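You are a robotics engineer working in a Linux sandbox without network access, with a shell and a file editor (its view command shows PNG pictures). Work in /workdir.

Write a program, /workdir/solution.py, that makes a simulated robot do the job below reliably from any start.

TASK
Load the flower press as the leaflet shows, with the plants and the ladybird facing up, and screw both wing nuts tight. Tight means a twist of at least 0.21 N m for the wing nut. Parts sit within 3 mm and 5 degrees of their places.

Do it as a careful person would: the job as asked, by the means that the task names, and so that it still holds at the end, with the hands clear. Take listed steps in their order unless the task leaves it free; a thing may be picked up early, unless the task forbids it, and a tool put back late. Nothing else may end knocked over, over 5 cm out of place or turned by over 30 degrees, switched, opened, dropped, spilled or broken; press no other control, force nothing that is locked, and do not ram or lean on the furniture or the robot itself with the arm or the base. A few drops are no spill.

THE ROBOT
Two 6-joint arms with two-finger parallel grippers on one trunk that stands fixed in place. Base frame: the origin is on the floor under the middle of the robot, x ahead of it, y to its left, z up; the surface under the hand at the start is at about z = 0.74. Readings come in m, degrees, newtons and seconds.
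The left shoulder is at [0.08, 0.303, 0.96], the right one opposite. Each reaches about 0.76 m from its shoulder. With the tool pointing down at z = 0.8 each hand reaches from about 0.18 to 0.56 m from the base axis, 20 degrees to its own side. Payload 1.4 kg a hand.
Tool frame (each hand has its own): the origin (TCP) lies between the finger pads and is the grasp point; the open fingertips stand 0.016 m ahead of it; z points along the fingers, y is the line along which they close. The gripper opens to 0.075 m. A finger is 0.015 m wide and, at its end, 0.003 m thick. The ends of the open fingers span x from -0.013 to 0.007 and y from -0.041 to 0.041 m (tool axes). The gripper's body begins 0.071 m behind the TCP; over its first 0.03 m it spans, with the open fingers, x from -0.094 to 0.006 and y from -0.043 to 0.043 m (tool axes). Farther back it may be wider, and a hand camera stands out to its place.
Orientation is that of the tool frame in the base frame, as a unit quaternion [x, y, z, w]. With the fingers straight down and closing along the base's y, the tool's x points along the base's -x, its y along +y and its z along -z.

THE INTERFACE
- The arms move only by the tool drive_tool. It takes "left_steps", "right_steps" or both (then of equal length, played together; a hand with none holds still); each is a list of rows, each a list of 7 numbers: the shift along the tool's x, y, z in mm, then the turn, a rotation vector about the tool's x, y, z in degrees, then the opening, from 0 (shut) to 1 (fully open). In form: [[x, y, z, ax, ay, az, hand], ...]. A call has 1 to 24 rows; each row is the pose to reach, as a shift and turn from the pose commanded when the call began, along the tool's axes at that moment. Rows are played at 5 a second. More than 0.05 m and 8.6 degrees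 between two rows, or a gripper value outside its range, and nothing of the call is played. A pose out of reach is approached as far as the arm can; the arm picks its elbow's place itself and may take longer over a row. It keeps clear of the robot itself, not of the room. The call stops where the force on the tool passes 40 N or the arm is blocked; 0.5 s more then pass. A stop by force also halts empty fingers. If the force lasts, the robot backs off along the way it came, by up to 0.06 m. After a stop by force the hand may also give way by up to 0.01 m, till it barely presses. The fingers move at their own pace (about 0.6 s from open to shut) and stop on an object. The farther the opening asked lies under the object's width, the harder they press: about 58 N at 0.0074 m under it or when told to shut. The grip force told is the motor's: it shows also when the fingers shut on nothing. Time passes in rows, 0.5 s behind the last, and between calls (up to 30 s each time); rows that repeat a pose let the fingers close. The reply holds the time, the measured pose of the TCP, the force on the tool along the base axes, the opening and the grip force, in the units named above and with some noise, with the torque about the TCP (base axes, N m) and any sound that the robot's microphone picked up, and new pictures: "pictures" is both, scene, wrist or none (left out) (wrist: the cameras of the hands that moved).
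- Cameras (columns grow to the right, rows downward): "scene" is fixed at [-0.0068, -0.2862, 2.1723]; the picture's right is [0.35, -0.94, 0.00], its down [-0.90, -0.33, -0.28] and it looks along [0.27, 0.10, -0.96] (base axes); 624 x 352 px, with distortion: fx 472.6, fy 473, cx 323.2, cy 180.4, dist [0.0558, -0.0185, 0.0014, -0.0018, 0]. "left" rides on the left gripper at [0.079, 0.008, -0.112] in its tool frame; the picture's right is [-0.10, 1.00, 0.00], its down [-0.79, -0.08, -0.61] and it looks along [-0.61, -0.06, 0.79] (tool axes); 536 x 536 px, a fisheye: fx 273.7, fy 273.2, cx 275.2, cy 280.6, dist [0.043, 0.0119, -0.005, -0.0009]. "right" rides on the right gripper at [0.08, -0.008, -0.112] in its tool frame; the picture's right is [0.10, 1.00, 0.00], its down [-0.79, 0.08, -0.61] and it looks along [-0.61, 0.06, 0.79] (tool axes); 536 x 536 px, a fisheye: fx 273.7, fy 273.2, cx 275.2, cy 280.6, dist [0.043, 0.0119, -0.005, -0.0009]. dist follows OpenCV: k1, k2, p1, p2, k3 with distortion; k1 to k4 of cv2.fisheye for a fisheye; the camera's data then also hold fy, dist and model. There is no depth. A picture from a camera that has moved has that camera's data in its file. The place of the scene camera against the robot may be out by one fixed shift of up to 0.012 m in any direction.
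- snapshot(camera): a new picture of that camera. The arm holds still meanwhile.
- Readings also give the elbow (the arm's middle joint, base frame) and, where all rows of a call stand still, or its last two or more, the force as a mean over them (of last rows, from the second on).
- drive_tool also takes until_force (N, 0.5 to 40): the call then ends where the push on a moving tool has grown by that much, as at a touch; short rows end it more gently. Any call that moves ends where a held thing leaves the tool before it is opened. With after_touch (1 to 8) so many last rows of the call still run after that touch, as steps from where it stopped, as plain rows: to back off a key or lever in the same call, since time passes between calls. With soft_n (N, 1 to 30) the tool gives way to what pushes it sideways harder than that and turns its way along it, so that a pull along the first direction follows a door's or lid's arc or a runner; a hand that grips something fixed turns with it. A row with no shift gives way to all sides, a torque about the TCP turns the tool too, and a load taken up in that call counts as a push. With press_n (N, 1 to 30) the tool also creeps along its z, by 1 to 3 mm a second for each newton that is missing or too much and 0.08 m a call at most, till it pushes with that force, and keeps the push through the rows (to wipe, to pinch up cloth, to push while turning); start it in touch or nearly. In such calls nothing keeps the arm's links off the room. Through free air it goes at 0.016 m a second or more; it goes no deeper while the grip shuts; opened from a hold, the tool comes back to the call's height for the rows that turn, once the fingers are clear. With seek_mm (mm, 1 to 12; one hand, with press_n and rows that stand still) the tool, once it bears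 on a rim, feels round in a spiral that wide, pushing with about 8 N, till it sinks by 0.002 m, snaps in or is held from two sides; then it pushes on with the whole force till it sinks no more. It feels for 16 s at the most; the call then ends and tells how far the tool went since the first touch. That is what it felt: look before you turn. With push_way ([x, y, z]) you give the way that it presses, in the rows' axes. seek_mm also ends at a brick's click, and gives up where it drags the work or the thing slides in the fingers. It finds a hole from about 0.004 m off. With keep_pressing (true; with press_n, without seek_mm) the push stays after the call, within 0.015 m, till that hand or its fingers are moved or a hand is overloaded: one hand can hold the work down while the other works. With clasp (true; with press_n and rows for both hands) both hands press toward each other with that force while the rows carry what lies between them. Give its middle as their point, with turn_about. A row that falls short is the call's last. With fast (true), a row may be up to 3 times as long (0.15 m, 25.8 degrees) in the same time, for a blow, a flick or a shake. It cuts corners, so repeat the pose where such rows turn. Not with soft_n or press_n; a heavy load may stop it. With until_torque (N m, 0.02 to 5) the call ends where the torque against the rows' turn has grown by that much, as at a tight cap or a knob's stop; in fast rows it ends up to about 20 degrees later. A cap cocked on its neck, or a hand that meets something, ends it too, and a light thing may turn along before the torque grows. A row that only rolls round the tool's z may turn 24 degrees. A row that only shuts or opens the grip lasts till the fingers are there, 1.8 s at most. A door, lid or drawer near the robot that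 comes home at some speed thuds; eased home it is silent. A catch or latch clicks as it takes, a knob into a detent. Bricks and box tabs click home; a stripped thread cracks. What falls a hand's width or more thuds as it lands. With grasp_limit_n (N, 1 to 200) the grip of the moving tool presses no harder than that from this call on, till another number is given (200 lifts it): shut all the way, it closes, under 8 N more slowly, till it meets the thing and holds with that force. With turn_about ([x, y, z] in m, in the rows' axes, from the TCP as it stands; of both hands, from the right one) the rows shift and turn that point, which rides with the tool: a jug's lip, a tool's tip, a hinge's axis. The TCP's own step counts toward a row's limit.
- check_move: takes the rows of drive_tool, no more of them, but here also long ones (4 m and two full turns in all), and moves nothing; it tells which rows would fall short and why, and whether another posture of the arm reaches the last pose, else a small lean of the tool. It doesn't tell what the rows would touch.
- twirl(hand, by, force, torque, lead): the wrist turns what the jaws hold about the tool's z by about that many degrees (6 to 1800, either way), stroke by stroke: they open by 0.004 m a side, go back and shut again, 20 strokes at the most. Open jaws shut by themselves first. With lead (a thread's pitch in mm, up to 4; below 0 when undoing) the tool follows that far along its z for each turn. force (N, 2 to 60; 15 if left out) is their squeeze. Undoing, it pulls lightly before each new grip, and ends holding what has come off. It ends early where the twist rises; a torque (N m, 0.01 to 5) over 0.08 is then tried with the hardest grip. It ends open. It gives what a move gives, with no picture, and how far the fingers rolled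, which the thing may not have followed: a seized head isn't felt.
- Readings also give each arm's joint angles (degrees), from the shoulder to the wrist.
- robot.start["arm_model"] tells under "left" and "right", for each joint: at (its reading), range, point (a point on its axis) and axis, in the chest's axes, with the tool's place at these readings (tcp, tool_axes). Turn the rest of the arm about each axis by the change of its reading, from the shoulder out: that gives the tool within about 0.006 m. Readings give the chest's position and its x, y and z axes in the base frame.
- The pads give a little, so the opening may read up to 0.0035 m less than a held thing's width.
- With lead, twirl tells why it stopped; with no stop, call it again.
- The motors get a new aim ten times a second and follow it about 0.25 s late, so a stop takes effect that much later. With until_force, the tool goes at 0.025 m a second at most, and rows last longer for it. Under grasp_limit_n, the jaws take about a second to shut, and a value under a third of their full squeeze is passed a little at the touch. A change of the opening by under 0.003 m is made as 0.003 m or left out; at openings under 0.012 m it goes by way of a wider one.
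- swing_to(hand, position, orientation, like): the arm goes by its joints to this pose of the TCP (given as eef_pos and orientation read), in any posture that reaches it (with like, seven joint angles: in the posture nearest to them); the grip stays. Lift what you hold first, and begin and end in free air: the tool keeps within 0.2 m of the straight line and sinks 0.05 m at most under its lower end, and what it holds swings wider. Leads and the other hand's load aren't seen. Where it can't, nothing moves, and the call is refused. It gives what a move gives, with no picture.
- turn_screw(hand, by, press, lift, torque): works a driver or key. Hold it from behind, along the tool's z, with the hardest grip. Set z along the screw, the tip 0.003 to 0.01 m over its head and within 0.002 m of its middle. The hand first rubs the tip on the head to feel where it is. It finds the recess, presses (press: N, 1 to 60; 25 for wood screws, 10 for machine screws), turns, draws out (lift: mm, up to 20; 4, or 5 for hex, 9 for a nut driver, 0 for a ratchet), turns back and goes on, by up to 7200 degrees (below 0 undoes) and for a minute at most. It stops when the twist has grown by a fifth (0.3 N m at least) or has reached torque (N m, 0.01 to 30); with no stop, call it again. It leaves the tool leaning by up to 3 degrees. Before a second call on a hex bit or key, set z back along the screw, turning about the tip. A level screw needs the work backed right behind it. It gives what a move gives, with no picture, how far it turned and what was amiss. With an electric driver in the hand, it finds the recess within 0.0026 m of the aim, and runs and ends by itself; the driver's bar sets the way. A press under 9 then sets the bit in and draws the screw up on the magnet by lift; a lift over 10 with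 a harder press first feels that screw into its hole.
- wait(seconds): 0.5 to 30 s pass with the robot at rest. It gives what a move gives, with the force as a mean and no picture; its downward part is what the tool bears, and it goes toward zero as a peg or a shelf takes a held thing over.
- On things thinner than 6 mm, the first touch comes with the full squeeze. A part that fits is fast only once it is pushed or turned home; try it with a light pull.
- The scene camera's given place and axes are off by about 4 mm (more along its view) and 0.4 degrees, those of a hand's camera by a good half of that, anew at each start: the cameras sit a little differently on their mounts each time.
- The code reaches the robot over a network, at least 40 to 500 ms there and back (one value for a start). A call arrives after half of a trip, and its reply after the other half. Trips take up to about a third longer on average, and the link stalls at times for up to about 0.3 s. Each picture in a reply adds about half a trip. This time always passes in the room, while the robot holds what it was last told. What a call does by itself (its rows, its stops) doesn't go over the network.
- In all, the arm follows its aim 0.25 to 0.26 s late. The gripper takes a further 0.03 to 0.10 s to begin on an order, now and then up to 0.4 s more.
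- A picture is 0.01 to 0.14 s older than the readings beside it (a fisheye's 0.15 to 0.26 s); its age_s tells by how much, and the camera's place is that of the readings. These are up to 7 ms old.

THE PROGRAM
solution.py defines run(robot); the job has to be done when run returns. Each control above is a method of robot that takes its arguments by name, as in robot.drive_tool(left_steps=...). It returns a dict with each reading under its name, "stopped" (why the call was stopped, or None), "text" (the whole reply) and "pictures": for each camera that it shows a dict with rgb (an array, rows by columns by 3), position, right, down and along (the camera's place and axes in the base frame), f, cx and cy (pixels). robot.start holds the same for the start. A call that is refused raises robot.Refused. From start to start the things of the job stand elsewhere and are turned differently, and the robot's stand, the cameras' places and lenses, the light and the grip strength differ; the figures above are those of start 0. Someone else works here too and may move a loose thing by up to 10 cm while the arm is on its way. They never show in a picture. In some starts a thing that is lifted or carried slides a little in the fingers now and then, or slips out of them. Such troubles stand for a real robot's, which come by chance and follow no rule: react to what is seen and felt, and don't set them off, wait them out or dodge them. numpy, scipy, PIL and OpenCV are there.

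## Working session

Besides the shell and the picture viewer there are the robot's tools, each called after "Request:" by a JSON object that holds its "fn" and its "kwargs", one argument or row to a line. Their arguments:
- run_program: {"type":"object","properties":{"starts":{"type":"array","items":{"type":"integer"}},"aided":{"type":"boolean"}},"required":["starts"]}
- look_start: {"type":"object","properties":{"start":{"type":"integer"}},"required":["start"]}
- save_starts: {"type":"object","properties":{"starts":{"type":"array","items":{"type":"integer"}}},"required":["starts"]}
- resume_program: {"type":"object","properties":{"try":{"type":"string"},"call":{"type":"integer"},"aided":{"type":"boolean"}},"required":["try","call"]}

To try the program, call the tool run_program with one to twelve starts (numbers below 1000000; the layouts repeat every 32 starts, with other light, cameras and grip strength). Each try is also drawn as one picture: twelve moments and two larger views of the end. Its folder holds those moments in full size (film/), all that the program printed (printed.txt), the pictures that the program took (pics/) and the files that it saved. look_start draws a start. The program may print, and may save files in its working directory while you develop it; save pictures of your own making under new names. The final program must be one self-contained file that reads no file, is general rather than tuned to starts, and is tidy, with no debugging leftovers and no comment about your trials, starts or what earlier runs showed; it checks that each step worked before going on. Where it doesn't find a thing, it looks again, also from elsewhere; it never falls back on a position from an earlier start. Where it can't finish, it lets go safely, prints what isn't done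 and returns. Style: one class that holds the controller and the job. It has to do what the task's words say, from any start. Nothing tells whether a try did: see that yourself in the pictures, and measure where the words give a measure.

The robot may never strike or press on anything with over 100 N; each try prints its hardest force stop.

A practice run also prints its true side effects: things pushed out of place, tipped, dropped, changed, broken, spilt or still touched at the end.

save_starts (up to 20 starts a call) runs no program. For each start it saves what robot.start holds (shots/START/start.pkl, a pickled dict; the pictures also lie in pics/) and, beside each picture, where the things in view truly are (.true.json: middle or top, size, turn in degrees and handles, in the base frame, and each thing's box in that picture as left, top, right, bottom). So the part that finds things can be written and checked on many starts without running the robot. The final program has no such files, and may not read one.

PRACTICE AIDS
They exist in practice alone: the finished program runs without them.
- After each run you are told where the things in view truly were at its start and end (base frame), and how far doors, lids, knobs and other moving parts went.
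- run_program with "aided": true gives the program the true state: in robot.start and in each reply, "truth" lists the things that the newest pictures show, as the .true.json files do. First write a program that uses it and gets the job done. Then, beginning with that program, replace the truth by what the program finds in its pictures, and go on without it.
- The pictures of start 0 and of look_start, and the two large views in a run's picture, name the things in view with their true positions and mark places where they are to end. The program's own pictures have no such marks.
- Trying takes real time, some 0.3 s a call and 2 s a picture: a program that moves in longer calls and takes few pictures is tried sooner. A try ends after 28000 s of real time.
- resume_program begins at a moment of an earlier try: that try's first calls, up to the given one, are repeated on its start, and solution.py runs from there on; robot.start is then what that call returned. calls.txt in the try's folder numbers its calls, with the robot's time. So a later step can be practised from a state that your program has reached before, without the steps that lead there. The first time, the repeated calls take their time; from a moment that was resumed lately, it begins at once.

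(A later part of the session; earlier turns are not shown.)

Request:
{"fn": "run_program", "kwargs": {
  "starts": [128,129,130,131,135,137,150,151,159,156],
  "aided": true
}}

```text
start 128: the program ran to its end; ended at 1598 s after 687 calls; force stops 0; side effects: none; picture: runs/042_start128/film.png
truly, at the start (base frame, m): flower press base middle [0.423, -0.284, 0.762], turned 166.0 degrees; daisy blotter middle [0.424, -0.038, 0.753], turned -100.0 degrees; corrugated card middle [0.411, -0.466, 0.754], turned -79.0 degrees; fern blotter middle [0.5, -0.449, 0.753], turned -79.0 degrees; corrugated card middle [0.335, -0.022, 0.754], turned -100.0 degrees; ladybird board middle [0.512, -0.053, 0.756], turned -100.0 degrees; wing nut middle [0.588, -0.134, 0.747], turned -91.0 degrees; wing nut middle [0.302, -0.557, 0.747], turned -14.0 degrees; stubby screwdriver middle [0.283, 0.271, 0.792], turned 86.0 degrees; cross screw middle [0.283, 0.33, 0.752], turned 110.0 degrees; cross screw middle [0.283, 0.37, 0.752], turned 90.0 degrees; fittings stand middle [0.283, 0.379, 0.758], turned -90.0 degrees; name plate middle [0.283, 0.475, 0.762], turned -90.0 degrees; dinosaur stand middle [0.414, 0.42, 0.748], turned -90.0 degrees; orange rib middle [0.428, 0.185, 0.793], turned 0.0 degrees; tail spike piece middle [0.382, 0.185, 0.768], turned 0.0 degrees
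truly, at the end (base frame, m): flower press base middle [0.429, -0.274, 0.762], turned 159.0 degrees; daisy blotter middle [0.429, -0.275, 0.755], turned 158.0 degrees; corrugated card middle [0.429, -0.275, 0.759], turned -22.0 degrees; fern blotter middle [0.428, -0.275, 0.762], turned 159.0 degrees; corrugated card middle [0.429, -0.274, 0.766], turned 158.0 degrees; ladybird board middle [0.428, -0.274, 0.772], turned 159.0 degrees; wing nut middle [0.492, -0.299, 0.786], turned 160.0 degrees; wing nut middle [0.365, -0.249, 0.786], turned 32.0 degrees; stubby screwdriver middle [0.283, 0.271, 0.792], turned 86.0 degrees; cross screw middle [0.283, 0.33, 0.752], turned 110.0 degrees; cross screw middle [0.283, 0.37, 0.752], turned 90.0 degrees; fittings stand middle [0.283, 0.379, 0.758], turned -90.0 degrees; name plate middle [0.283, 0.475, 0.762], turned -90.0 degrees; dinosaur stand middle [0.414, 0.42, 0.748], turned -90.0 degrees; orange rib middle [0.428, 0.185, 0.793], turned 0.0 degrees; tail spike piece middle [0.382, 0.185, 0.768], turned 0.0 degrees
The press is loaded; its wing nuts bore 0.31 and 0.39 N m.
5 687 119 1540 s

start 129: the program ran to its end; ended at 1440 s after 611 calls; force stops 0; side effects: none; picture: runs/042_start129/film.png
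truly, at the start (base frame, m): flower press base middle [0.491, -0.281, 0.762], turned 7.0 degrees; daisy blotter middle [0.457, -0.022, 0.753], turned -82.0 degrees; corrugated card middle [0.394, -0.514, 0.754], turned -94.0 degrees; fern blotter middle [0.484, -0.519, 0.753], turned -94.0 degrees; corrugated card middle [0.367, -0.034, 0.754], turned -82.0 degrees; ladybird board middle [0.546, -0.009, 0.756], turned -82.0 degrees; wing nut middle [0.285, -0.207, 0.747], turned 81.0 degrees; wing nut middle [0.3, -0.582, 0.747], turned -177.0 degrees; stubby screwdriver middle [0.233, 0.271, 0.792], turned 86.0 degrees; cross screw middle [0.233, 0.33, 0.752], turned 110.0 degrees; cross screw middle [0.233, 0.37, 0.752], turned 90.0 degrees; fittings stand middle [0.233, 0.379, 0.758], turned -90.0 degrees; dinosaur stand middle [0.364, 0.42, 0.748], turned -90.0 degrees; orange rib middle [0.378, 0.185, 0.793], turned 0.0 degrees; name plate middle [0.233, 0.475, 0.762], turned -90.0 degrees; dinosaur backbone middle [0.493, 0.406, 0.792], turned -90.0 degrees
truly, at the end (base frame, m): flower press base middle [0.481, -0.27, 0.762], turned -2.0 degrees; daisy blotter middle [0.48, -0.27, 0.755], turned 178.0 degrees; corrugated card middle [0.48, -0.27, 0.759], turned -2.0 degrees; fern blotter middle [0.48, -0.27, 0.762], turned -2.0 degrees; corrugated card middle [0.481, -0.271, 0.766], turned 178.0 degrees; ladybird board middle [0.48, -0.271, 0.772], turned -1.0 degrees; wing nut middle [0.413, -0.268, 0.786], turned -17.0 degrees; wing nut middle [0.549, -0.272, 0.786], turned 172.0 degrees; stubby screwdriver middle [0.233, 0.271, 0.792], turned 86.0 degrees; cross screw middle [0.233, 0.33, 0.752], turned 110.0 degrees; cross screw middle [0.233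, 0.37, 0.752], turned 90.0 degrees; fittings stand middle [0.233, 0.379, 0.758], turned -90.0 degrees; dinosaur stand middle [0.364, 0.42, 0.748], turned -90.0 degrees; orange rib middle [0.378, 0.185, 0.793], turned 0.0 degrees; name plate middle [0.233, 0.475, 0.762], turned -90.0 degrees; dinosaur backbone middle [0.493, 0.406, 0.792], turned -90.0 degrees
The press is loaded; its wing nuts bore 0.29 and 0.38 N m.
5 611 112 1514 s

start 130: the program ran to its end; ended at 1885 s after 843 calls; force stops 0; side effects: none; picture: runs/042_start130/film.png
truly, at the start (base frame, m): flower press base middle [0.5, -0.248, 0.762], turned -87.0 degrees; daisy blotter middle [0.52, -0.045, 0.753], turned -106.0 degrees; corrugated card middle [0.537, -0.483, 0.754], turned -92.0 degrees; fern blotter middle [0.626, -0.485, 0.753], turned -92.0 degrees; corrugated card middle [0.433, -0.02, 0.754], turned -106.0 degrees; ladybird board middle [0.606, -0.07, 0.756], turned -106.0 degrees; wing nut middle [0.441, -0.483, 0.747], turned -164.0 degrees; wing nut middle [0.603, -0.313, 0.747], turned -94.0 degrees; stubby screwdriver middle [0.333, 0.271, 0.792], turned 86.0 degrees; cross screw middle [0.333, 0.33, 0.752], turned 110.0 degrees; cross screw middle [0.333, 0.37, 0.752], turned 90.0 degrees; fittings stand middle [0.333, 0.379, 0.758], turned -90.0 degrees; name plate middle [0.333, 0.475, 0.762], turned -90.0 degrees; dinosaur stand middle [0.464, 0.42, 0.748], turned -90.0 degrees; tail spike piece middle [0.432, 0.185, 0.768], turned 0.0 degrees; orange rib middle [0.478, 0.185, 0.793], turned 0.0 degrees
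truly, at the end (base frame, m): flower press base middle [0.489, -0.263, 0.762], turned -91.0 degrees; daisy blotter middle [0.489, -0.264, 0.755], turned -91.0 degrees; corrugated card middle [0.489, -0.263, 0.759], turned -91.0 degrees; fern blotter middle [0.489, -0.263, 0.762], turned -91.0 degrees; corrugated card middle [0.489, -0.264, 0.766], turned -91.0 degrees; ladybird board middle [0.488, -0.263, 0.772], turned -91.0 degrees; wing nut middle [0.488, -0.331, 0.786], turned -32.0 degrees; wing nut middle [0.49, -0.195, 0.786], turned -6.0 degrees; stubby screwdriver middle [0.333, 0.271, 0.792], turned 86.0 degrees; cross screw middle [0.333, 0.33, 0.752], turned 110.0 degrees; cross screw middle [0.333, 0.37, 0.752], turned 90.0 degrees; fittings stand middle [0.333, 0.379, 0.758], turned -90.0 degrees; name plate middle [0.333, 0.475, 0.762], turned -90.0 degrees; dinosaur stand middle [0.464, 0.42, 0.748], turned -90.0 degrees; tail spike piece middle [0.432, 0.185, 0.768], turned 0.0 degrees; orange rib middle [0.478, 0.185, 0.793], turned 0.0 degrees
The press is loaded; its wing nuts bore 0.36 and 0.34 N m.
5 843 129 1968 s

start 131: the program ran to its end; ended at 1128 s after 471 calls; force stops 0; side effects: none; picture: runs/042_start131/film.png
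truly, at the start (base frame, m): flower press base middle [0.38, -0.314, 0.762], turned -177.0 degrees; daisy blotter middle [0.394, -0.047, 0.753], turned -102.0 degrees; corrugated card middle [0.423, -0.453, 0.754], turned -108.0 degrees; fern blotter middle [0.508, -0.48, 0.753], turned -108.0 degrees; corrugated card middle [0.306, -0.028, 0.754], turned -102.0 degrees; ladybird board middle [0.482, -0.066, 0.756], turned -102.0 degrees; wing nut middle [0.431, -0.232, 0.747], turned 138.0 degrees; wing nut middle [0.51, -0.228, 0.747], turned 115.0 degrees; stubby screwdriver middle [0.233, 0.271, 0.792], turned 86.0 degrees; cross screw middle [0.233, 0.33, 0.752], turned 110.0 degrees; cross screw middle [0.233, 0.37, 0.752], turned 90.0 degrees; fittings stand middle [0.233, 0.379, 0.758], turned -90.0 degrees; dinosaur stand middle [0.364, 0.42, 0.748], turned -90.0 degrees; orange rib middle [0.378, 0.185, 0.793], turned 0.0 degrees; name plate middle [0.233, 0.475, 0.762], turned -90.0 degrees; dinosaur backbone middle [0.493, 0.407, 0.792], turned -90.0 degrees
truly, at the end (base frame, m): flower press base middle [0.386, -0.312, 0.762], turned 178.0 degrees; daisy blotter middle [0.386, -0.312, 0.755], turned 179.0 degrees; corrugated card middle [0.386, -0.312, 0.759], turned -1.0 degrees; fern blotter middle [0.386, -0.312, 0.762], turned 179.0 degrees; corrugated card middle [0.386, -0.312, 0.766], turned 179.0 degrees; ladybird board middle [0.386, -0.312, 0.772], turned 179.0 degrees; wing nut middle [0.454, -0.314, 0.786], turned -19.0 degrees; wing nut middle [0.291, -0.314, 0.751], turned -10.0 degrees; stubby screwdriver middle [0.233, 0.271, 0.792], turned 86.0 degrees; cross screw middle [0.233, 0.33, 0.752], turned 110.0 degrees; cross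 screw middle [0.233, 0.37, 0.752], turned 90.0 degrees; fittings stand middle [0.233, 0.379, 0.758], turned -90.0 degrees; dinosaur stand middle [0.364, 0.42, 0.748], turned -90.0 degrees; orange rib middle [0.378, 0.185, 0.793], turned 0.0 degrees; name plate middle [0.233, 0.475, 0.762], turned -90.0 degrees; dinosaur backbone middle [0.493, 0.407, 0.792], turned -90.0 degrees
Not done: a wing nut couldn't be stood up. 5 of 5 sheets are loaded and 1 of 2 wing nuts are tight.
5 471 81 1206 s

start 135: the program ran to its end; ended at 1267 s after 532 calls; force stops 0; side effects: none; picture: runs/042_start135/film.png
truly, at the start (base frame, m): flower press base middle [0.549, -0.205, 0.762], turned -154.0 degrees; daisy blotter middle [0.459, -0.044, 0.753], turned -90.0 degrees; corrugated card middle [0.509, -0.402, 0.754], turned -101.0 degrees; fern blotter middle [0.598, -0.419, 0.753], turned -101.0 degrees; corrugated card middle [0.369, -0.044, 0.754], turned -90.0 degrees; ladybird board middle [0.549, -0.044, 0.756], turned -90.0 degrees; wing nut middle [0.368, -0.286, 0.747], turned -150.0 degrees; wing nut middle [0.43, -0.387, 0.747], turned -75.0 degrees; stubby screwdriver middle [0.333, 0.271, 0.792], turned 86.0 degrees; cross screw middle [0.333, 0.37, 0.752], turned 90.0 degrees; cross screw middle [0.333, 0.33, 0.752], turned 110.0 degrees; fittings stand middle [0.333, 0.379, 0.758], turned -90.0 degrees; name plate middle [0.333, 0.475, 0.762], turned -90.0 degrees; dinosaur stand middle [0.464, 0.42, 0.748], turned -90.0 degrees; tail spike piece middle [0.432, 0.185, 0.768], turned 0.0 degrees; orange rib middle [0.478, 0.185, 0.793], turned 0.0 degrees
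truly, at the end (base frame, m): flower press base middle [0.535, -0.209, 0.762], turned -153.0 degrees; daisy blotter middle [0.534, -0.21, 0.755], turned -153.0 degrees; corrugated card middle [0.534, -0.209, 0.759], turned 27.0 degrees; fern blotter middle [0.534, -0.21, 0.762], turned -153.0 degrees; corrugated card middle [0.534, -0.21, 0.766], turned -153.0 degrees; ladybird board middle [0.534, -0.21, 0.772], turned -153.0 degrees; wing nut middle [0.474, -0.24, 0.786], turned 55.0 degrees; wing nut middle [0.596, -0.179, 0.786], turned 176.0 degrees; stubby screwdriver middle [0.333, 0.271, 0.792], turned 86.0 degrees; cross screw middle [0.333, 0.37, 0.752], turned 90.0 degrees; cross screw middle [0.333, 0.33, 0.752], turned 110.0 degrees; fittings stand middle [0.333, 0.379, 0.758], turned -90.0 degrees; name plate middle [0.333, 0.475, 0.762], turned -90.0 degrees; dinosaur stand middle [0.464, 0.42, 0.748], turned -90.0 degrees; tail spike piece middle [0.432, 0.185, 0.768], turned 0.0 degrees; orange rib middle [0.478, 0.185, 0.793], turned 0.0 degrees
The press is loaded; its wing nuts bore 0.29 and 0.29 N m.
5 532 83 1592 s

start 137: the program ran to its end; ended at 1448 s after 610 calls; force stops 0; side effects: none; picture: runs/042_start137/film.png
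truly, at the start (base frame, m): flower press base middle [0.441, -0.334, 0.762], turned -180.0 degrees; daisy blotter middle [0.562, -0.066, 0.753], turned -76.0 degrees; corrugated card middle [0.499, -0.475, 0.754], turned -76.0 degrees; fern blotter middle [0.586, -0.452, 0.753], turned -76.0 degrees; corrugated card middle [0.474, -0.087, 0.754], turned -76.0 degrees; ladybird board middle [0.649, -0.045, 0.756], turned -76.0 degrees; wing nut middle [0.364, -0.124, 0.747], turned -43.0 degrees; wing nut middle [0.465, -0.597, 0.747], turned 99.0 degrees; stubby screwdriver middle [0.333, 0.271, 0.792], turned 86.0 degrees; cross screw middle [0.333, 0.33, 0.752], turned 110.0 degrees; cross screw middle [0.333, 0.37, 0.752], turned 90.0 degrees; fittings stand middle [0.333, 0.379, 0.758], turned -90.0 degrees; name plate middle [0.333, 0.475, 0.762], turned -90.0 degrees; dinosaur stand middle [0.464, 0.42, 0.748], turned -90.0 degrees; tail spike piece middle [0.432, 0.185, 0.768], turned 0.0 degrees; orange rib middle [0.478, 0.185, 0.793], turned 0.0 degrees
truly, at the end (base frame, m): flower press base middle [0.418, -0.327, 0.762], turned 174.0 degrees; daisy blotter middle [0.417, -0.327, 0.755], turned -6.0 degrees; corrugated card middle [0.417, -0.327, 0.759], turned -6.0 degrees; fern blotter middle [0.417, -0.327, 0.762], turned -6.0 degrees; corrugated card middle [0.417, -0.327, 0.766], turned 174.0 degrees; ladybird board middle [0.417, -0.328, 0.772], turned -6.0 degrees; wing nut middle [0.485, -0.335, 0.786], turned -34.0 degrees; wing nut middle [0.35, -0.32, 0.786], turned 151.0 degrees; stubby screwdriver middle [0.333, 0.271, 0.792], turned 86.0 degrees; cross screw middle [0.333, 0.33, 0.752], turned 110.0 degrees; cross screw middle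 [0.333, 0.37, 0.752], turned 90.0 degrees; fittings stand middle [0.333, 0.379, 0.758], turned -90.0 degrees; name plate middle [0.333, 0.475, 0.762], turned -90.0 degrees; dinosaur stand middle [0.464, 0.42, 0.748], turned -90.0 degrees; tail spike piece middle [0.432, 0.185, 0.768], turned 0.0 degrees; orange rib middle [0.478, 0.185, 0.793], turned 0.0 degrees
The press is loaded; its wing nuts bore 0.33 and 0.42 N m.
5 610 104 1520 s

start 150: the program ran to its end; ended at 1352 s after 503 calls; force stops 0; side effects: none; picture: runs/042_start150/film.png
truly, at the start (base frame, m): flower press base middle [0.414, -0.404, 0.762], turned 78.0 degrees; daisy blotter middle [0.518, -0.17, 0.753], turned -81.0 degrees; corrugated card middle [0.513, -0.52, 0.754], turned -96.0 degrees; fern blotter middle [0.603, -0.53, 0.753], turned -96.0 degrees; corrugated card middle [0.429, -0.184, 0.754], turned -81.0 degrees; ladybird board middle [0.607, -0.155, 0.756], turned -81.0 degrees; wing nut middle [0.411, -0.049, 0.747], turned 75.0 degrees; wing nut middle [0.508, -0.364, 0.747], turned 12.0 degrees; stubby screwdriver middle [0.333, 0.221, 0.792], turned 86.0 degrees; tail spike piece middle [0.432, 0.135, 0.768], turned 0.0 degrees; orange rib middle [0.478, 0.135, 0.793], turned 0.0 degrees; slotted stand middle [0.478, 0.135, 0.747], turned -90.0 degrees; short leg frame middle [0.524, 0.135, 0.786], turned 0.0 degrees; drying rest middle [0.518, -0.17, 0.746], turned -81.0 degrees; cross screw middle [0.333, 0.28, 0.752], turned 110.0 degrees; fittings stand middle [0.333, 0.329, 0.758], turned -90.0 degrees
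truly, at the end (base frame, m): flower press base middle [0.401, -0.409, 0.762], turned 64.0 degrees; daisy blotter middle [0.401, -0.408, 0.755], turned -117.0 degrees; corrugated card middle [0.402, -0.408, 0.759], turned -117.0 degrees; fern blotter middle [0.402, -0.408, 0.762], turned -116.0 degrees; corrugated card middle [0.401, -0.408, 0.766], turned -116.0 degrees; ladybird board middle [0.401, -0.408, 0.772], turned -117.0 degrees; wing nut middle [0.371, -0.47, 0.786], turned 117.0 degrees; wing nut middle [0.431, -0.348, 0.786], turned 147.0 degrees; name plate middle [0.333, 0.425, 0.762], turned -90.0 degrees; stubby screwdriver middle [0.333, 0.221, 0.792], turned 86.0 degrees; cross screw middle [0.333, 0.32, 0.752], turned 90.0 degrees; cross screw middle [0.333, 0.28, 0.752], turned 110.0 degrees; fittings stand middle [0.333, 0.329, 0.758], turned -90.0 degrees; dinosaur stand middle [0.464, 0.37, 0.748], turned -90.0 degrees; dinosaur head middle [0.33, 0.571, 0.751], turned -78.0 degrees; drying rest middle [0.518, -0.17, 0.746], turned -81.0 degrees
The press is loaded; its wing nuts bore 0.28 and 0.37 N m.
5 503 83 1417 s

start 151: the program ran to its end; ended at 648 s after 264 calls; force stops 0; side effects: none; picture: runs/042_start151/film.png
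truly, at the start (base frame, m): flower press base middle [0.493, -0.26, 0.762], turned 150.0 degrees; daisy blotter middle [0.487, -0.026, 0.753], turned -105.0 degrees; corrugated card middle [0.454, -0.445, 0.754], turned -94.0 degrees; fern blotter middle [0.543, -0.451, 0.753], turned -94.0 degrees; corrugated card middle [0.401, -0.002, 0.754], turned -105.0 degrees; ladybird board middle [0.574, -0.05, 0.756], turned -105.0 degrees; wing nut middle [0.354, -0.439, 0.747], turned -70.0 degrees; wing nut middle [0.338, -0.521, 0.747], turned 19.0 degrees; stubby screwdriver middle [0.283, 0.271, 0.792], turned 86.0 degrees; cross screw middle [0.283, 0.33, 0.752], turned 110.0 degrees; cross screw middle [0.283, 0.37, 0.752], turned 90.0 degrees; fittings stand middle [0.283, 0.379, 0.758], turned -90.0 degrees; name plate middle [0.283, 0.475, 0.762], turned -90.0 degrees; dinosaur stand middle [0.414, 0.42, 0.748], turned -90.0 degrees; orange rib middle [0.428, 0.185, 0.793], turned 0.0 degrees; tail spike piece middle [0.382, 0.185, 0.768], turned 0.0 degrees
truly, at the end (base frame, m): 
Not done: the ladybird board can't be found. 4 of 5 sheets are loaded and 0 of 2 wing nuts are tight.
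4 264 68 539 s

start 159: the program ran to its end; ended at 1074 s after 468 calls; force stops 0; side effects: none; picture: runs/042_start159/film.png
truly, at the start (base frame, m): flower press base middle [0.574, -0.288, 0.762], turned -178.0 degrees; daisy blotter middle [0.599, -0.022, 0.753], turned -65.0 degrees; corrugated card middle [0.542, -0.523, 0.754], turned -85.0 degrees; fern blotter middle [0.632, -0.515, 0.753], turned -85.0 degrees; corrugated card middle [0.517, -0.06, 0.754], turned -65.0 degrees; ladybird board middle [0.68, 0.017, 0.756], turned -65.0 degrees; wing nut middle [0.42, -0.139, 0.747], turned 179.0 degrees; wing nut middle [0.566, -0.379, 0.747], turned -77.0 degrees; stubby screwdriver middle [0.383, 0.271, 0.792], turned 86.0 degrees; cross screw middle [0.383, 0.37, 0.752], turned 90.0 degrees; cross screw middle [0.383, 0.33, 0.752], turned 110.0 degrees; fittings stand middle [0.383, 0.379, 0.758], turned -90.0 degrees; name plate middle [0.383, 0.475, 0.762], turned -90.0 degrees; dinosaur stand middle [0.514, 0.42, 0.748], turned -90.0 degrees; tail spike piece middle [0.482, 0.185, 0.768], turned 0.0 degrees; orange rib middle [0.528, 0.185, 0.793], turned 0.0 degrees
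truly, at the end (base frame, m): flower press base middle [0.574, -0.288, 0.762], turned -178.0 degrees; daisy blotter middle [0.575, -0.288, 0.755], turned 2.0 degrees; corrugated card middle [0.575, -0.288, 0.759], turned 2.0 degrees; fern blotter middle [0.574, -0.287, 0.762], turned 2.0 degrees; corrugated card middle [0.573, -0.288, 0.766], turned 2.0 degrees; ladybird board middle [0.585, -0.011, 0.756], turned -83.0 degrees; wing nut middle [0.42, -0.139, 0.747], turned 179.0 degrees; wing nut middle [0.566, -0.379, 0.747], turned -77.0 degrees; stubby screwdriver middle [0.383, 0.271, 0.792], turned 86.0 degrees; cross screw middle [0.383, 0.37, 0.752], turned 90.0 degrees; cross screw middle [0.383, 0.33, 0.752], turned 110.0 degrees; fittings stand middle [0.383, 0.379, 0.758], turned -90.0 degrees; name plate middle [0.383, 0.475, 0.762], turned -90.0 degrees; dinosaur stand middle [0.514, 0.42, 0.748], turned -90.0 degrees; tail spike piece middle [0.482, 0.185, 0.768], turned 0.0 degrees; orange rib middle [0.528, 0.185, 0.793], turned 0.0 degrees
Not done: the ladybird board can't be got at. 4 of 5 sheets are loaded and 0 of 2 wing nuts are tight.
4 468 71 1014 s

start 156: the program ran to its end; ended at 1264 s after 677 calls; force stops 0; side effects: none; picture: runs/042_start156/film.png
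truly, at the start (base frame, m): flower press base middle [0.425, -0.262, 0.762], turned -134.0 degrees; daisy blotter middle [0.443, -0.061, 0.753], turned -99.0 degrees; corrugated card middle [0.396, -0.476, 0.754], turned -89.0 degrees; fern blotter middle [0.486, -0.474, 0.753], turned -89.0 degrees; corrugated card middle [0.354, -0.047, 0.754], turned -99.0 degrees; ladybird board middle [0.531, -0.075, 0.756], turned -99.0 degrees; wing nut middle [0.327, -0.392, 0.747], turned 71.0 degrees; wing nut middle [0.387, -0.601, 0.747], turned -152.0 degrees; drying rest middle [0.443, -0.061, 0.746], turned -99.0 degrees; drying rest middle [0.441, -0.475, 0.746], turned -89.0 degrees; tail spike piece middle [0.382, 0.185, 0.768], turned 0.0 degrees; orange rib middle [0.428, 0.185, 0.793], turned 0.0 degrees; stubby screwdriver middle [0.283, 0.271, 0.792], turned 86.0 degrees; short leg frame middle [0.474, 0.185, 0.786], turned 0.0 degrees; slotted stand middle [0.428, 0.185, 0.747], turned -90.0 degrees; fittings stand middle [0.283, 0.379, 0.758], turned -90.0 degrees
truly, at the end (base frame, m): flower press base middle [0.342, -0.287, 0.762], turned -157.0 degrees; daisy blotter middle [0.343, -0.286, 0.755], turned -157.0 degrees; corrugated card middle [0.343, -0.287, 0.759], turned 23.0 degrees; fern blotter middle [0.343, -0.287, 0.762], turned -157.0 degrees; corrugated card middle [0.343, -0.287, 0.766], turned -157.0 degrees; ladybird board middle [0.343, -0.287, 0.772], turned -157.0 degrees; wing nut middle [0.28, -0.314, 0.786], turned 50.0 degrees; wing nut middle [0.387, -0.601, 0.747], turned -152.0 degrees; stubby screwdriver middle [0.283, 0.271, 0.792], turned 86.0 degrees; cross screw middle [0.283, 0.37, 0.752], turned 90.0 degrees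; fittings stand middle [0.283, 0.379, 0.758], turned -90.0 degrees; name plate middle [0.283, 0.475, 0.762], turned -90.0 degrees; drying rest middle [0.441, -0.475, 0.746], turned -89.0 degrees; dinosaur stand middle [0.414, 0.42, 0.748], turned -90.0 degrees; orange rib middle [0.428, 0.185, 0.793], turned 0.0 degrees; tail spike piece middle [0.382, 0.185, 0.768], turned 0.0 degrees
Not done: a wing nut doesn't get tight. 5 of 5 sheets are loaded and 0 of 2 wing nuts are tight.
5 677 92 1646 s
```

```bash
cd /workdir; for r in runs/042_start*; do echo == $r; awk '/^> tighten/{printf "T: "} /^> tighten/{t=1} t&&/twist/{printf "%s ",$2} /^< tighten/{t=0; printf " => %s\n",$4} /^< run_down/{print}' $r/log.txt; done
```

```text
== runs/042_start128
T: 0.15 0.16 0.19 0.22 0.22 0.25 0.25 0.30 0.34 0.26 0.37 0.34 0.37 0.34 0.39  => True
< run_down 322 True
T: 0.24 0.29 0.35 0.34 0.35 0.38 0.40 0.47  => True
< run_down 668 True
== runs/042_start129
T: 0.25 0.30 0.30 0.28 0.30 0.39 0.34 0.38 0.37  => True
< run_down 394 True
T: 0.28 0.26 0.35 0.33 0.40 0.41 0.41 0.47  => True
< run_down 605 True
== runs/042_start130
T: 0.20 0.28 0.32 0.32 0.33 0.40 0.45 0.37 0.47  => True
< run_down 512 True
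T: 0.27 0.30 0.24 0.31 0.33 0.30 0.38 0.39 0.36 0.40 0.44  => True
< run_down 837 True
== runs/042_start131
T: 0.21 0.25 0.26 0.27 0.30 0.31 0.35 0.35 0.36 0.36 0.44  => True
< run_down 365 True
== runs/042_start135
T: 0.23 0.26 0.25 0.34 0.35 0.39 0.36 0.39 0.39 0.37  => True
< run_down 335 True
T: 0.27 0.32 0.31 0.40 0.37 0.39 0.38 0.38  => True
< run_down 510 True
== runs/042_start137
T: 0.26 0.24 0.29 0.25 0.28 0.30 0.31 0.31 0.40 0.35 0.39 0.41  => True
< run_down 440 True
T: 0.27 0.25 0.28 0.28 0.33 0.35 0.37 0.40 0.43 0.42 0.50  => True
< run_down 604 True
== runs/042_start150
T: 0.17 0.17 0.19 0.21 0.21 0.25 0.29 0.29 0.33 0.34 0.35 0.37 0.33 0.42  => True
T: 0.38  => True
< run_down 343 True
T: 0.20 0.19 0.27 0.28 0.27 0.32 0.38 0.38 0.46 0.39 0.42 0.47  => True
< run_down 497 True
== runs/042_start151
== runs/042_start156
T: 0.28 0.29 0.30 0.28 0.28 0.37 0.42 0.39 0.40 0.14 0.14 0.16  => True
T: 0.35 0.35 0.33 0.30 0.11 0.11 0.16  => True
T: 0.37 0.41 0.34 0.17 0.05 0.13 0.18  => True
T: 0.38 0.42 0.31 0.11 0.17 0.13 0.15  => True
T: 0.39 0.42 0.32 0.13 0.17 0.13 0.14  => True
T: 0.37 0.33 0.13 0.08 0.14 0.13 0.09  => True
T: 0.38 0.48 0.24 0.04 0.08 0.12 0.13  => True
T: 0.43 0.40 0.44 0.14 0.07 0.05 0.16  => True
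T: 0.41 0.43 0.30 0.09 -0.05 0.13 0.07  => True
T: 0.37 0.35 0.26 0.28 0.09 0.15 0.15  => True
T: 0.38 0.45 0.24 0.17 0.13 0.15 0.13  => True
T: 0.37 0.43 0.39 0.27 0.13 0.14 0.18  => True
T: 0.39 0.46 0.27 0.11 0.14 0.10 0.12  => True
T: 0.45 0.44 0.35 0.18 -0.06 0.02 0.06  => True
T: 0.21 0.24 0.29 0.29 0.34 0.39 0.38 0.36 0.30 0.14 0.10 0.09  => True
T: 0.42 0.36 0.39 0.21 0.10 0.16 0.14  => True
T: 0.33 0.37 0.42 0.44 0.13 0.14 0.11  => True
T: 0.35 0.35 0.23 0.11 0.15 0.16 0.15  => True
T: 0.47 0.33 0.25 0.08 0.18 0.14 0.10  => True
T: 0.39 0.39 0.34 0.14 0.15 0.13 0.17  => True
T: 0.39 0.40 0.35 0.11 0.16 0.13 0.15  => True
T: 0.42 0.48 0.31 0.12 0.14 0.04 0.08  => True
T: 0.34 0.37 0.27 0.16 0.09 0.11 0.15  => True
T: 0.41 0.36 0.19 0.12 0.09 0.14 0.12  => True
T: 0.43 0.41 0.33 0.15 0.13 0.13 0.12  => True
== runs/042_start159
```

```bash
cd /workdir && awk '/^> load_sheet .* ladybird/{r=1} r' runs/042_start151/log.txt | cut -c1-170 | head -50
```

```text
> load_sheet 134 ladybird
   pick ladybird (579.7 -56.6 752.0 | h-106.27 rx0.00 ry-0.00) flat along 11 lean -30
PIC 24 c 136 t300 base:N lady:T(0.99,13) B 494 -266 -31
< pick_sheet 148 True
PIC 25 c 151 t329 base:T(1.00,9) lady:T(0.88,-1) B 494 -265 -31
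PIC 26 c 153 t336 base:N lady:T(0.88,-1) B 494 -265 -31
< thread_sheet 165 True
PIC 27 c 168 t365 base:F(0.59,-1) B 494 -265 -31
PIC 28 c 170 t370 base:F(0.63,-1) B 494 -265 -31
PIC 29 c 172 t376 base:F(0.56,-1) B 494 -265 -31
< sits_on_press 172 False
PIC 30 c 174 t381 base:F(0.66,-1) B 494 -265 -31
PIC 31 c 176 t388 base:F(0.58,-1) B 494 -265 -31
PIC 32 c 179 t400 base:T(0.70,1) B 493 -267 -30
PIC 33 c 181 t406 base:F(0.69,-1) B 493 -267 -30
PIC 34 c 183 t411 base:F(0.67,-1) nut:T(0.99,87) nut:T(0.99,83) B 493 -267 -30
PIC 35 c 185 t418 base:T(0.70,3) nut:T(0.99,82) nut:T(0.99,88) B 493 -266 -30
PIC 36 c 187 t423 base:F(0.68,-1) B 493 -266 -30
PIC 37 c 189 t429 base:T(1.00,9) B 493 -264 -31
PIC 38 c 191 t434 base:T(0.73,32) B 493 -265 -31
PIC 39 c 194 t444 base:F(0.69,-1) nut:T(0.94,79) B 493 -265 -31
PIC 40 c 196 t450 base:N nut:T(0.91,79) nut:T(0.98,83) B 493 -265 -31
PIC 41 c 198 t456 base:T(0.88,3) nut:T(0.99,84) nut:T(0.86,86) B 492 -265 -31
PIC 42 c 200 t462 base:T(1.00,4) B 493 -265 -31
PIC 43 c 202 t470 base:T(0.80,0) nut:T(0.99,84) nut:T(0.93,84) B 492 -265 -31
PIC 44 c 204 t476 base:T(0.78,4) B 493 -265 -31
PIC 45 c 206 t482 base:N B 493 -265 -31
PIC 46 c 208 t488 base:N B 493 -265 -31
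PIC 47 c 210 t494 base:F(0.45,-1) lady:T(1.00,-1) B 493 -265 -31
   pick ladybird (494.9 -270.5 776.8 | h-32.25 rx-0.15 ry-6.34) ASLANT along -4 lean 0
PIC 48 c 212 t500 base:F(0.54,-1) lady:T(0.98,-1) B 493 -265 -31
< pick_sheet 216 True
  call 217 t 511.3 tool (454.8 -315.2 811.0 | h-31.25 rx-0.30 ry-0.07) w 0.0364 F [0.6, 0.2, 1.7] -0.03 stopped in row 7 (right hand): the held thing left the tool; the c
PIC 49 c 218 t512 base:T(0.96,2) nut:T(0.92,84) nut:T(0.87,84) lady:F B 493 -265 -31
< thread_sheet 218 False
> resume_command 220
< resume_command 221 None
PIC 50 c 223 t524 base:T(1.00,3) nut:T(0.87,87) B 493 -265 -31
PIC 51 c 225 t530 base:T(1.00,6) B 493 -265 -31
PIC 52 c 228 t540 base:T(1.00,2) nut:T(1.00,77) nut:T(0.99,78) B 493 -265 -31
PIC 53 c 230 t546 base:T(1.00,2) B 493 -265 -31
PIC 54 c 232 t550 base:T(0.99,3) nut:T(1.00,86) nut:T(0.98,84) B 493 -265 -31
PIC 55 c 234 t556 base:T(1.00,1) nut:T(0.99,82) nut:T(1.00,87) B 493 -265 -31
PIC 56 c 236 t562 base:T(0.99,2) B 493 -265 -31
PIC 57 c 238 t567 base:T(1.00,4) B 493 -265 -31
PIC 58 c 240 t572 base:T(1.00,7) B 495 -262 -31
PIC 59 c 243 t583 base:T(0.97,9) nut:T(0.97,77) B 494 -263 -30
PIC 60 c 245 t589 base:N nut:T(0.93,78) nut:T(0.99,84) B 494 -263 -30
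PIC 61 c 247 t595 base:T(1.00,3) nut:T(0.96,82) nut:T(0.92,84) B 495 -262 -30
PIC 62 c 249 t601 base:T(1.00,1) B 494 -263 -30
```

```bash
cd /workdir && awk '/^> run_down/{r=1} r' runs/042_start156/log.txt | grep "^PIC\|call\|off\|mount" | cut -c1-170 | sed -n '8,24p;36,50p'
```

```text
PIC 49 c 265 t590 base:T(0.99,0) nut:T(0.99,78) B 419 -260 -133 n-b 0.3 -1.4 -5.3 tilt 1 miss 2.3 -0.9 3.7 TRUE dxy [ 0.24 -0.08] foot -6 top 12 yaw -176.0 tilt 0 b-134.0
PIC 50 c 272 t609 base:T(1.00,0) nut:T(1.00,80) B 419 -260 -133 n-b 0.6 -1.5 -5.8 tilt 1 miss -0.4 -0.7 3.6 TRUE dxy [-0.62  0.73] foot -7 top 11 yaw 2.0 tilt 0 b-133.0
PIC 51 c 278 t628 base:T(0.99,0) nut:T(1.00,80) B 418 -260 -133 n-b 0.5 -1.3 -6.1 tilt 1 miss 0.1 -0.6 3.6 TRUE dxy [ 0.38 -0.27] foot -7 top 11 yaw -177.0 tilt 0 b-133.0
PIC 52 c 284 t647 base:T(0.99,0) nut:T(1.00,79) B 418 -260 -133 n-b 0.6 -1.7 -6.5 tilt 1 miss -0.5 1.1 3.5
  call 287 t 658.0 tool (371.9 -304.7 800.0 | h-83.65 rx-0.66 ry-13.64) w 0.0314 F [-0.1, 0.9, 5.4] 0.0 stopped in row 24 (right hand): the torque grew by the amount aske
PIC 53 c 290 t665 base:T(1.00,0) nut:T(1.00,78) B 418 -260 -132 n-b -0.1 -1.2 -7.1 tilt 1 miss -0.9 0.3 1.6
PIC 54 c 308 t689 base:T(0.94,0) nut:T(0.99,82) B 418 -260 -134 n-b -0.9 -1.4 -6.7 tilt 1 miss 1.4 1.4 1.7
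PIC 55 c 321 t707 base:T(0.94,9) nut:F(0.41,41) B 414 -262 -134
PIC 56 c 326 t716 base:T(0.98,8) nut:T(0.94,78) B 412 -263 -134
PIC 57 c 328 t723 base:T(1.00,1) nut:T(0.99,80) B 412 -263 -134 n-b -0.7 -1.1 -6.9 tilt 1 miss 6.5 0.1 38.3
PIC 58 c 331 t730 base:T(0.96,0) nut:T(0.98,81) B 412 -263 -134 n-b -1.1 -1.0 -6.7 tilt 2 miss 0.0 0.0 3.0
PIC 59 c 343 t746 base:T(0.92,4) nut:T(0.99,77) B 410 -265 -135 n-b -0.9 -0.5 -7.6 tilt 1 miss 2.0 1.6 4.5
PIC 60 c 357 t766 base:T(0.94,3) nut:T(0.98,75) B 408 -267 -136 n-b -1.2 -0.4 -7.5 tilt 1 miss 4.3 1.6 6.0
PIC 61 c 370 t784 base:T(0.97,1) nut:T(0.96,74) B 408 -268 -137 n-b -1.6 -0.0 -7.2 tilt 2 miss 3.0 0.9 2.7
PIC 62 c 384 t804 base:T(0.99,3) nut:T(0.92,77) B 405 -268 -138 n-b -1.8 -0.2 -7.0 tilt 1 miss 3.9 1.7 4.4
PIC 63 c 398 t824 base:N nut:F(0.43,55) B 405 -268 -138
PIC 64 c 402 t832 base:T(0.98,15) nut:F(0.29,15) B 399 -270 -140
PIC 76 c 509 t1003 base:T(1.00,6) nut:T(0.93,68) B 384 -274 -140 n-b -1.7 -0.9 -6.2 tilt 0 miss -11.8 -7.3 2.7
PIC 77 c 528 t1033 base:T(0.95,7) nut:F(0.34,36) B 380 -274 -141
PIC 78 c 532 t1042 base:T(0.98,3) nut:T(0.87,78) B 379 -275 -141
PIC 79 c 534 t1048 base:T(0.97,2) nut:T(1.00,82) B 378 -276 -141 n-b -0.5 -2.0 -7.3 tilt 2 miss 4.9 1.7 37.5
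PIC 80 c 537 t1055 base:T(0.96,1) nut:T(0.99,79) B 378 -276 -141 n-b -0.8 -2.4 -6.8 tilt 2 miss 0.1 -0.7 2.5
PIC 81 c 549 t1071 base:T(0.95,4) nut:T(0.97,77) B 376 -277 -142 n-b -1.0 -2.0 -7.7 tilt 2 miss 3.3 1.0 5.3
PIC 82 c 562 t1090 base:T(0.95,6) nut:T(0.95,77) B 372 -279 -143 n-b -1.2 -2.0 -7.8 tilt 1 miss 4.5 0.6 3.9
PIC 83 c 575 t1108 base:T(0.97,4) nut:T(0.94,78) B 369 -280 -144 n-b -1.8 -1.9 -7.4 tilt 2 miss 3.3 1.3 2.8
PIC 84 c 589 t1127 base:T(0.97,8) nut:F(0.39,45) B 366 -281 -145
PIC 85 c 593 t1135 base:T(0.98,13) nut:F(0.25,24) B 363 -282 -145
PIC 86 c 595 t1142 base:T(0.98,5) nut:T(0.97,76) B 361 -282 -145 n-b -0.5 -1.8 -7.4 tilt 0 miss 8.9 -2.9 37.8
PIC 87 c 598 t1151 base:T(0.99,1) nut:T(0.94,75) B 361 -282 -145 n-b -1.2 -1.6 -7.0 tilt 1 miss 0.8 -0.0 2.0
PIC 88 c 610 t1167 base:T(0.98,3) nut:T(0.94,77) B 359 -283 -146 n-b -2.0 -0.9 -6.9 tilt 1 miss 5.6 1.0 3.6
PIC 89 c 624 t1186 base:T(0.97,4) nut:T(0.90,79) B 357 -284 -148 n-b -1.9 -1.1 -7.4 tilt 1 miss 4.1 1.2 3.6
PIC 90 c 637 t1204 base:T(0.95,8) nut:T(0.97,78) B 353 -285 -150 n-b -2.3 -0.7 -7.4 tilt 1 miss 6.1 0.9 3.1
```

```bash
cd /workdir && python dev/cs.py "042s151:26-29 042s151:37 042s151:47-49" 4 0,0,536,536 0.7
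```

```text
(no output)
```

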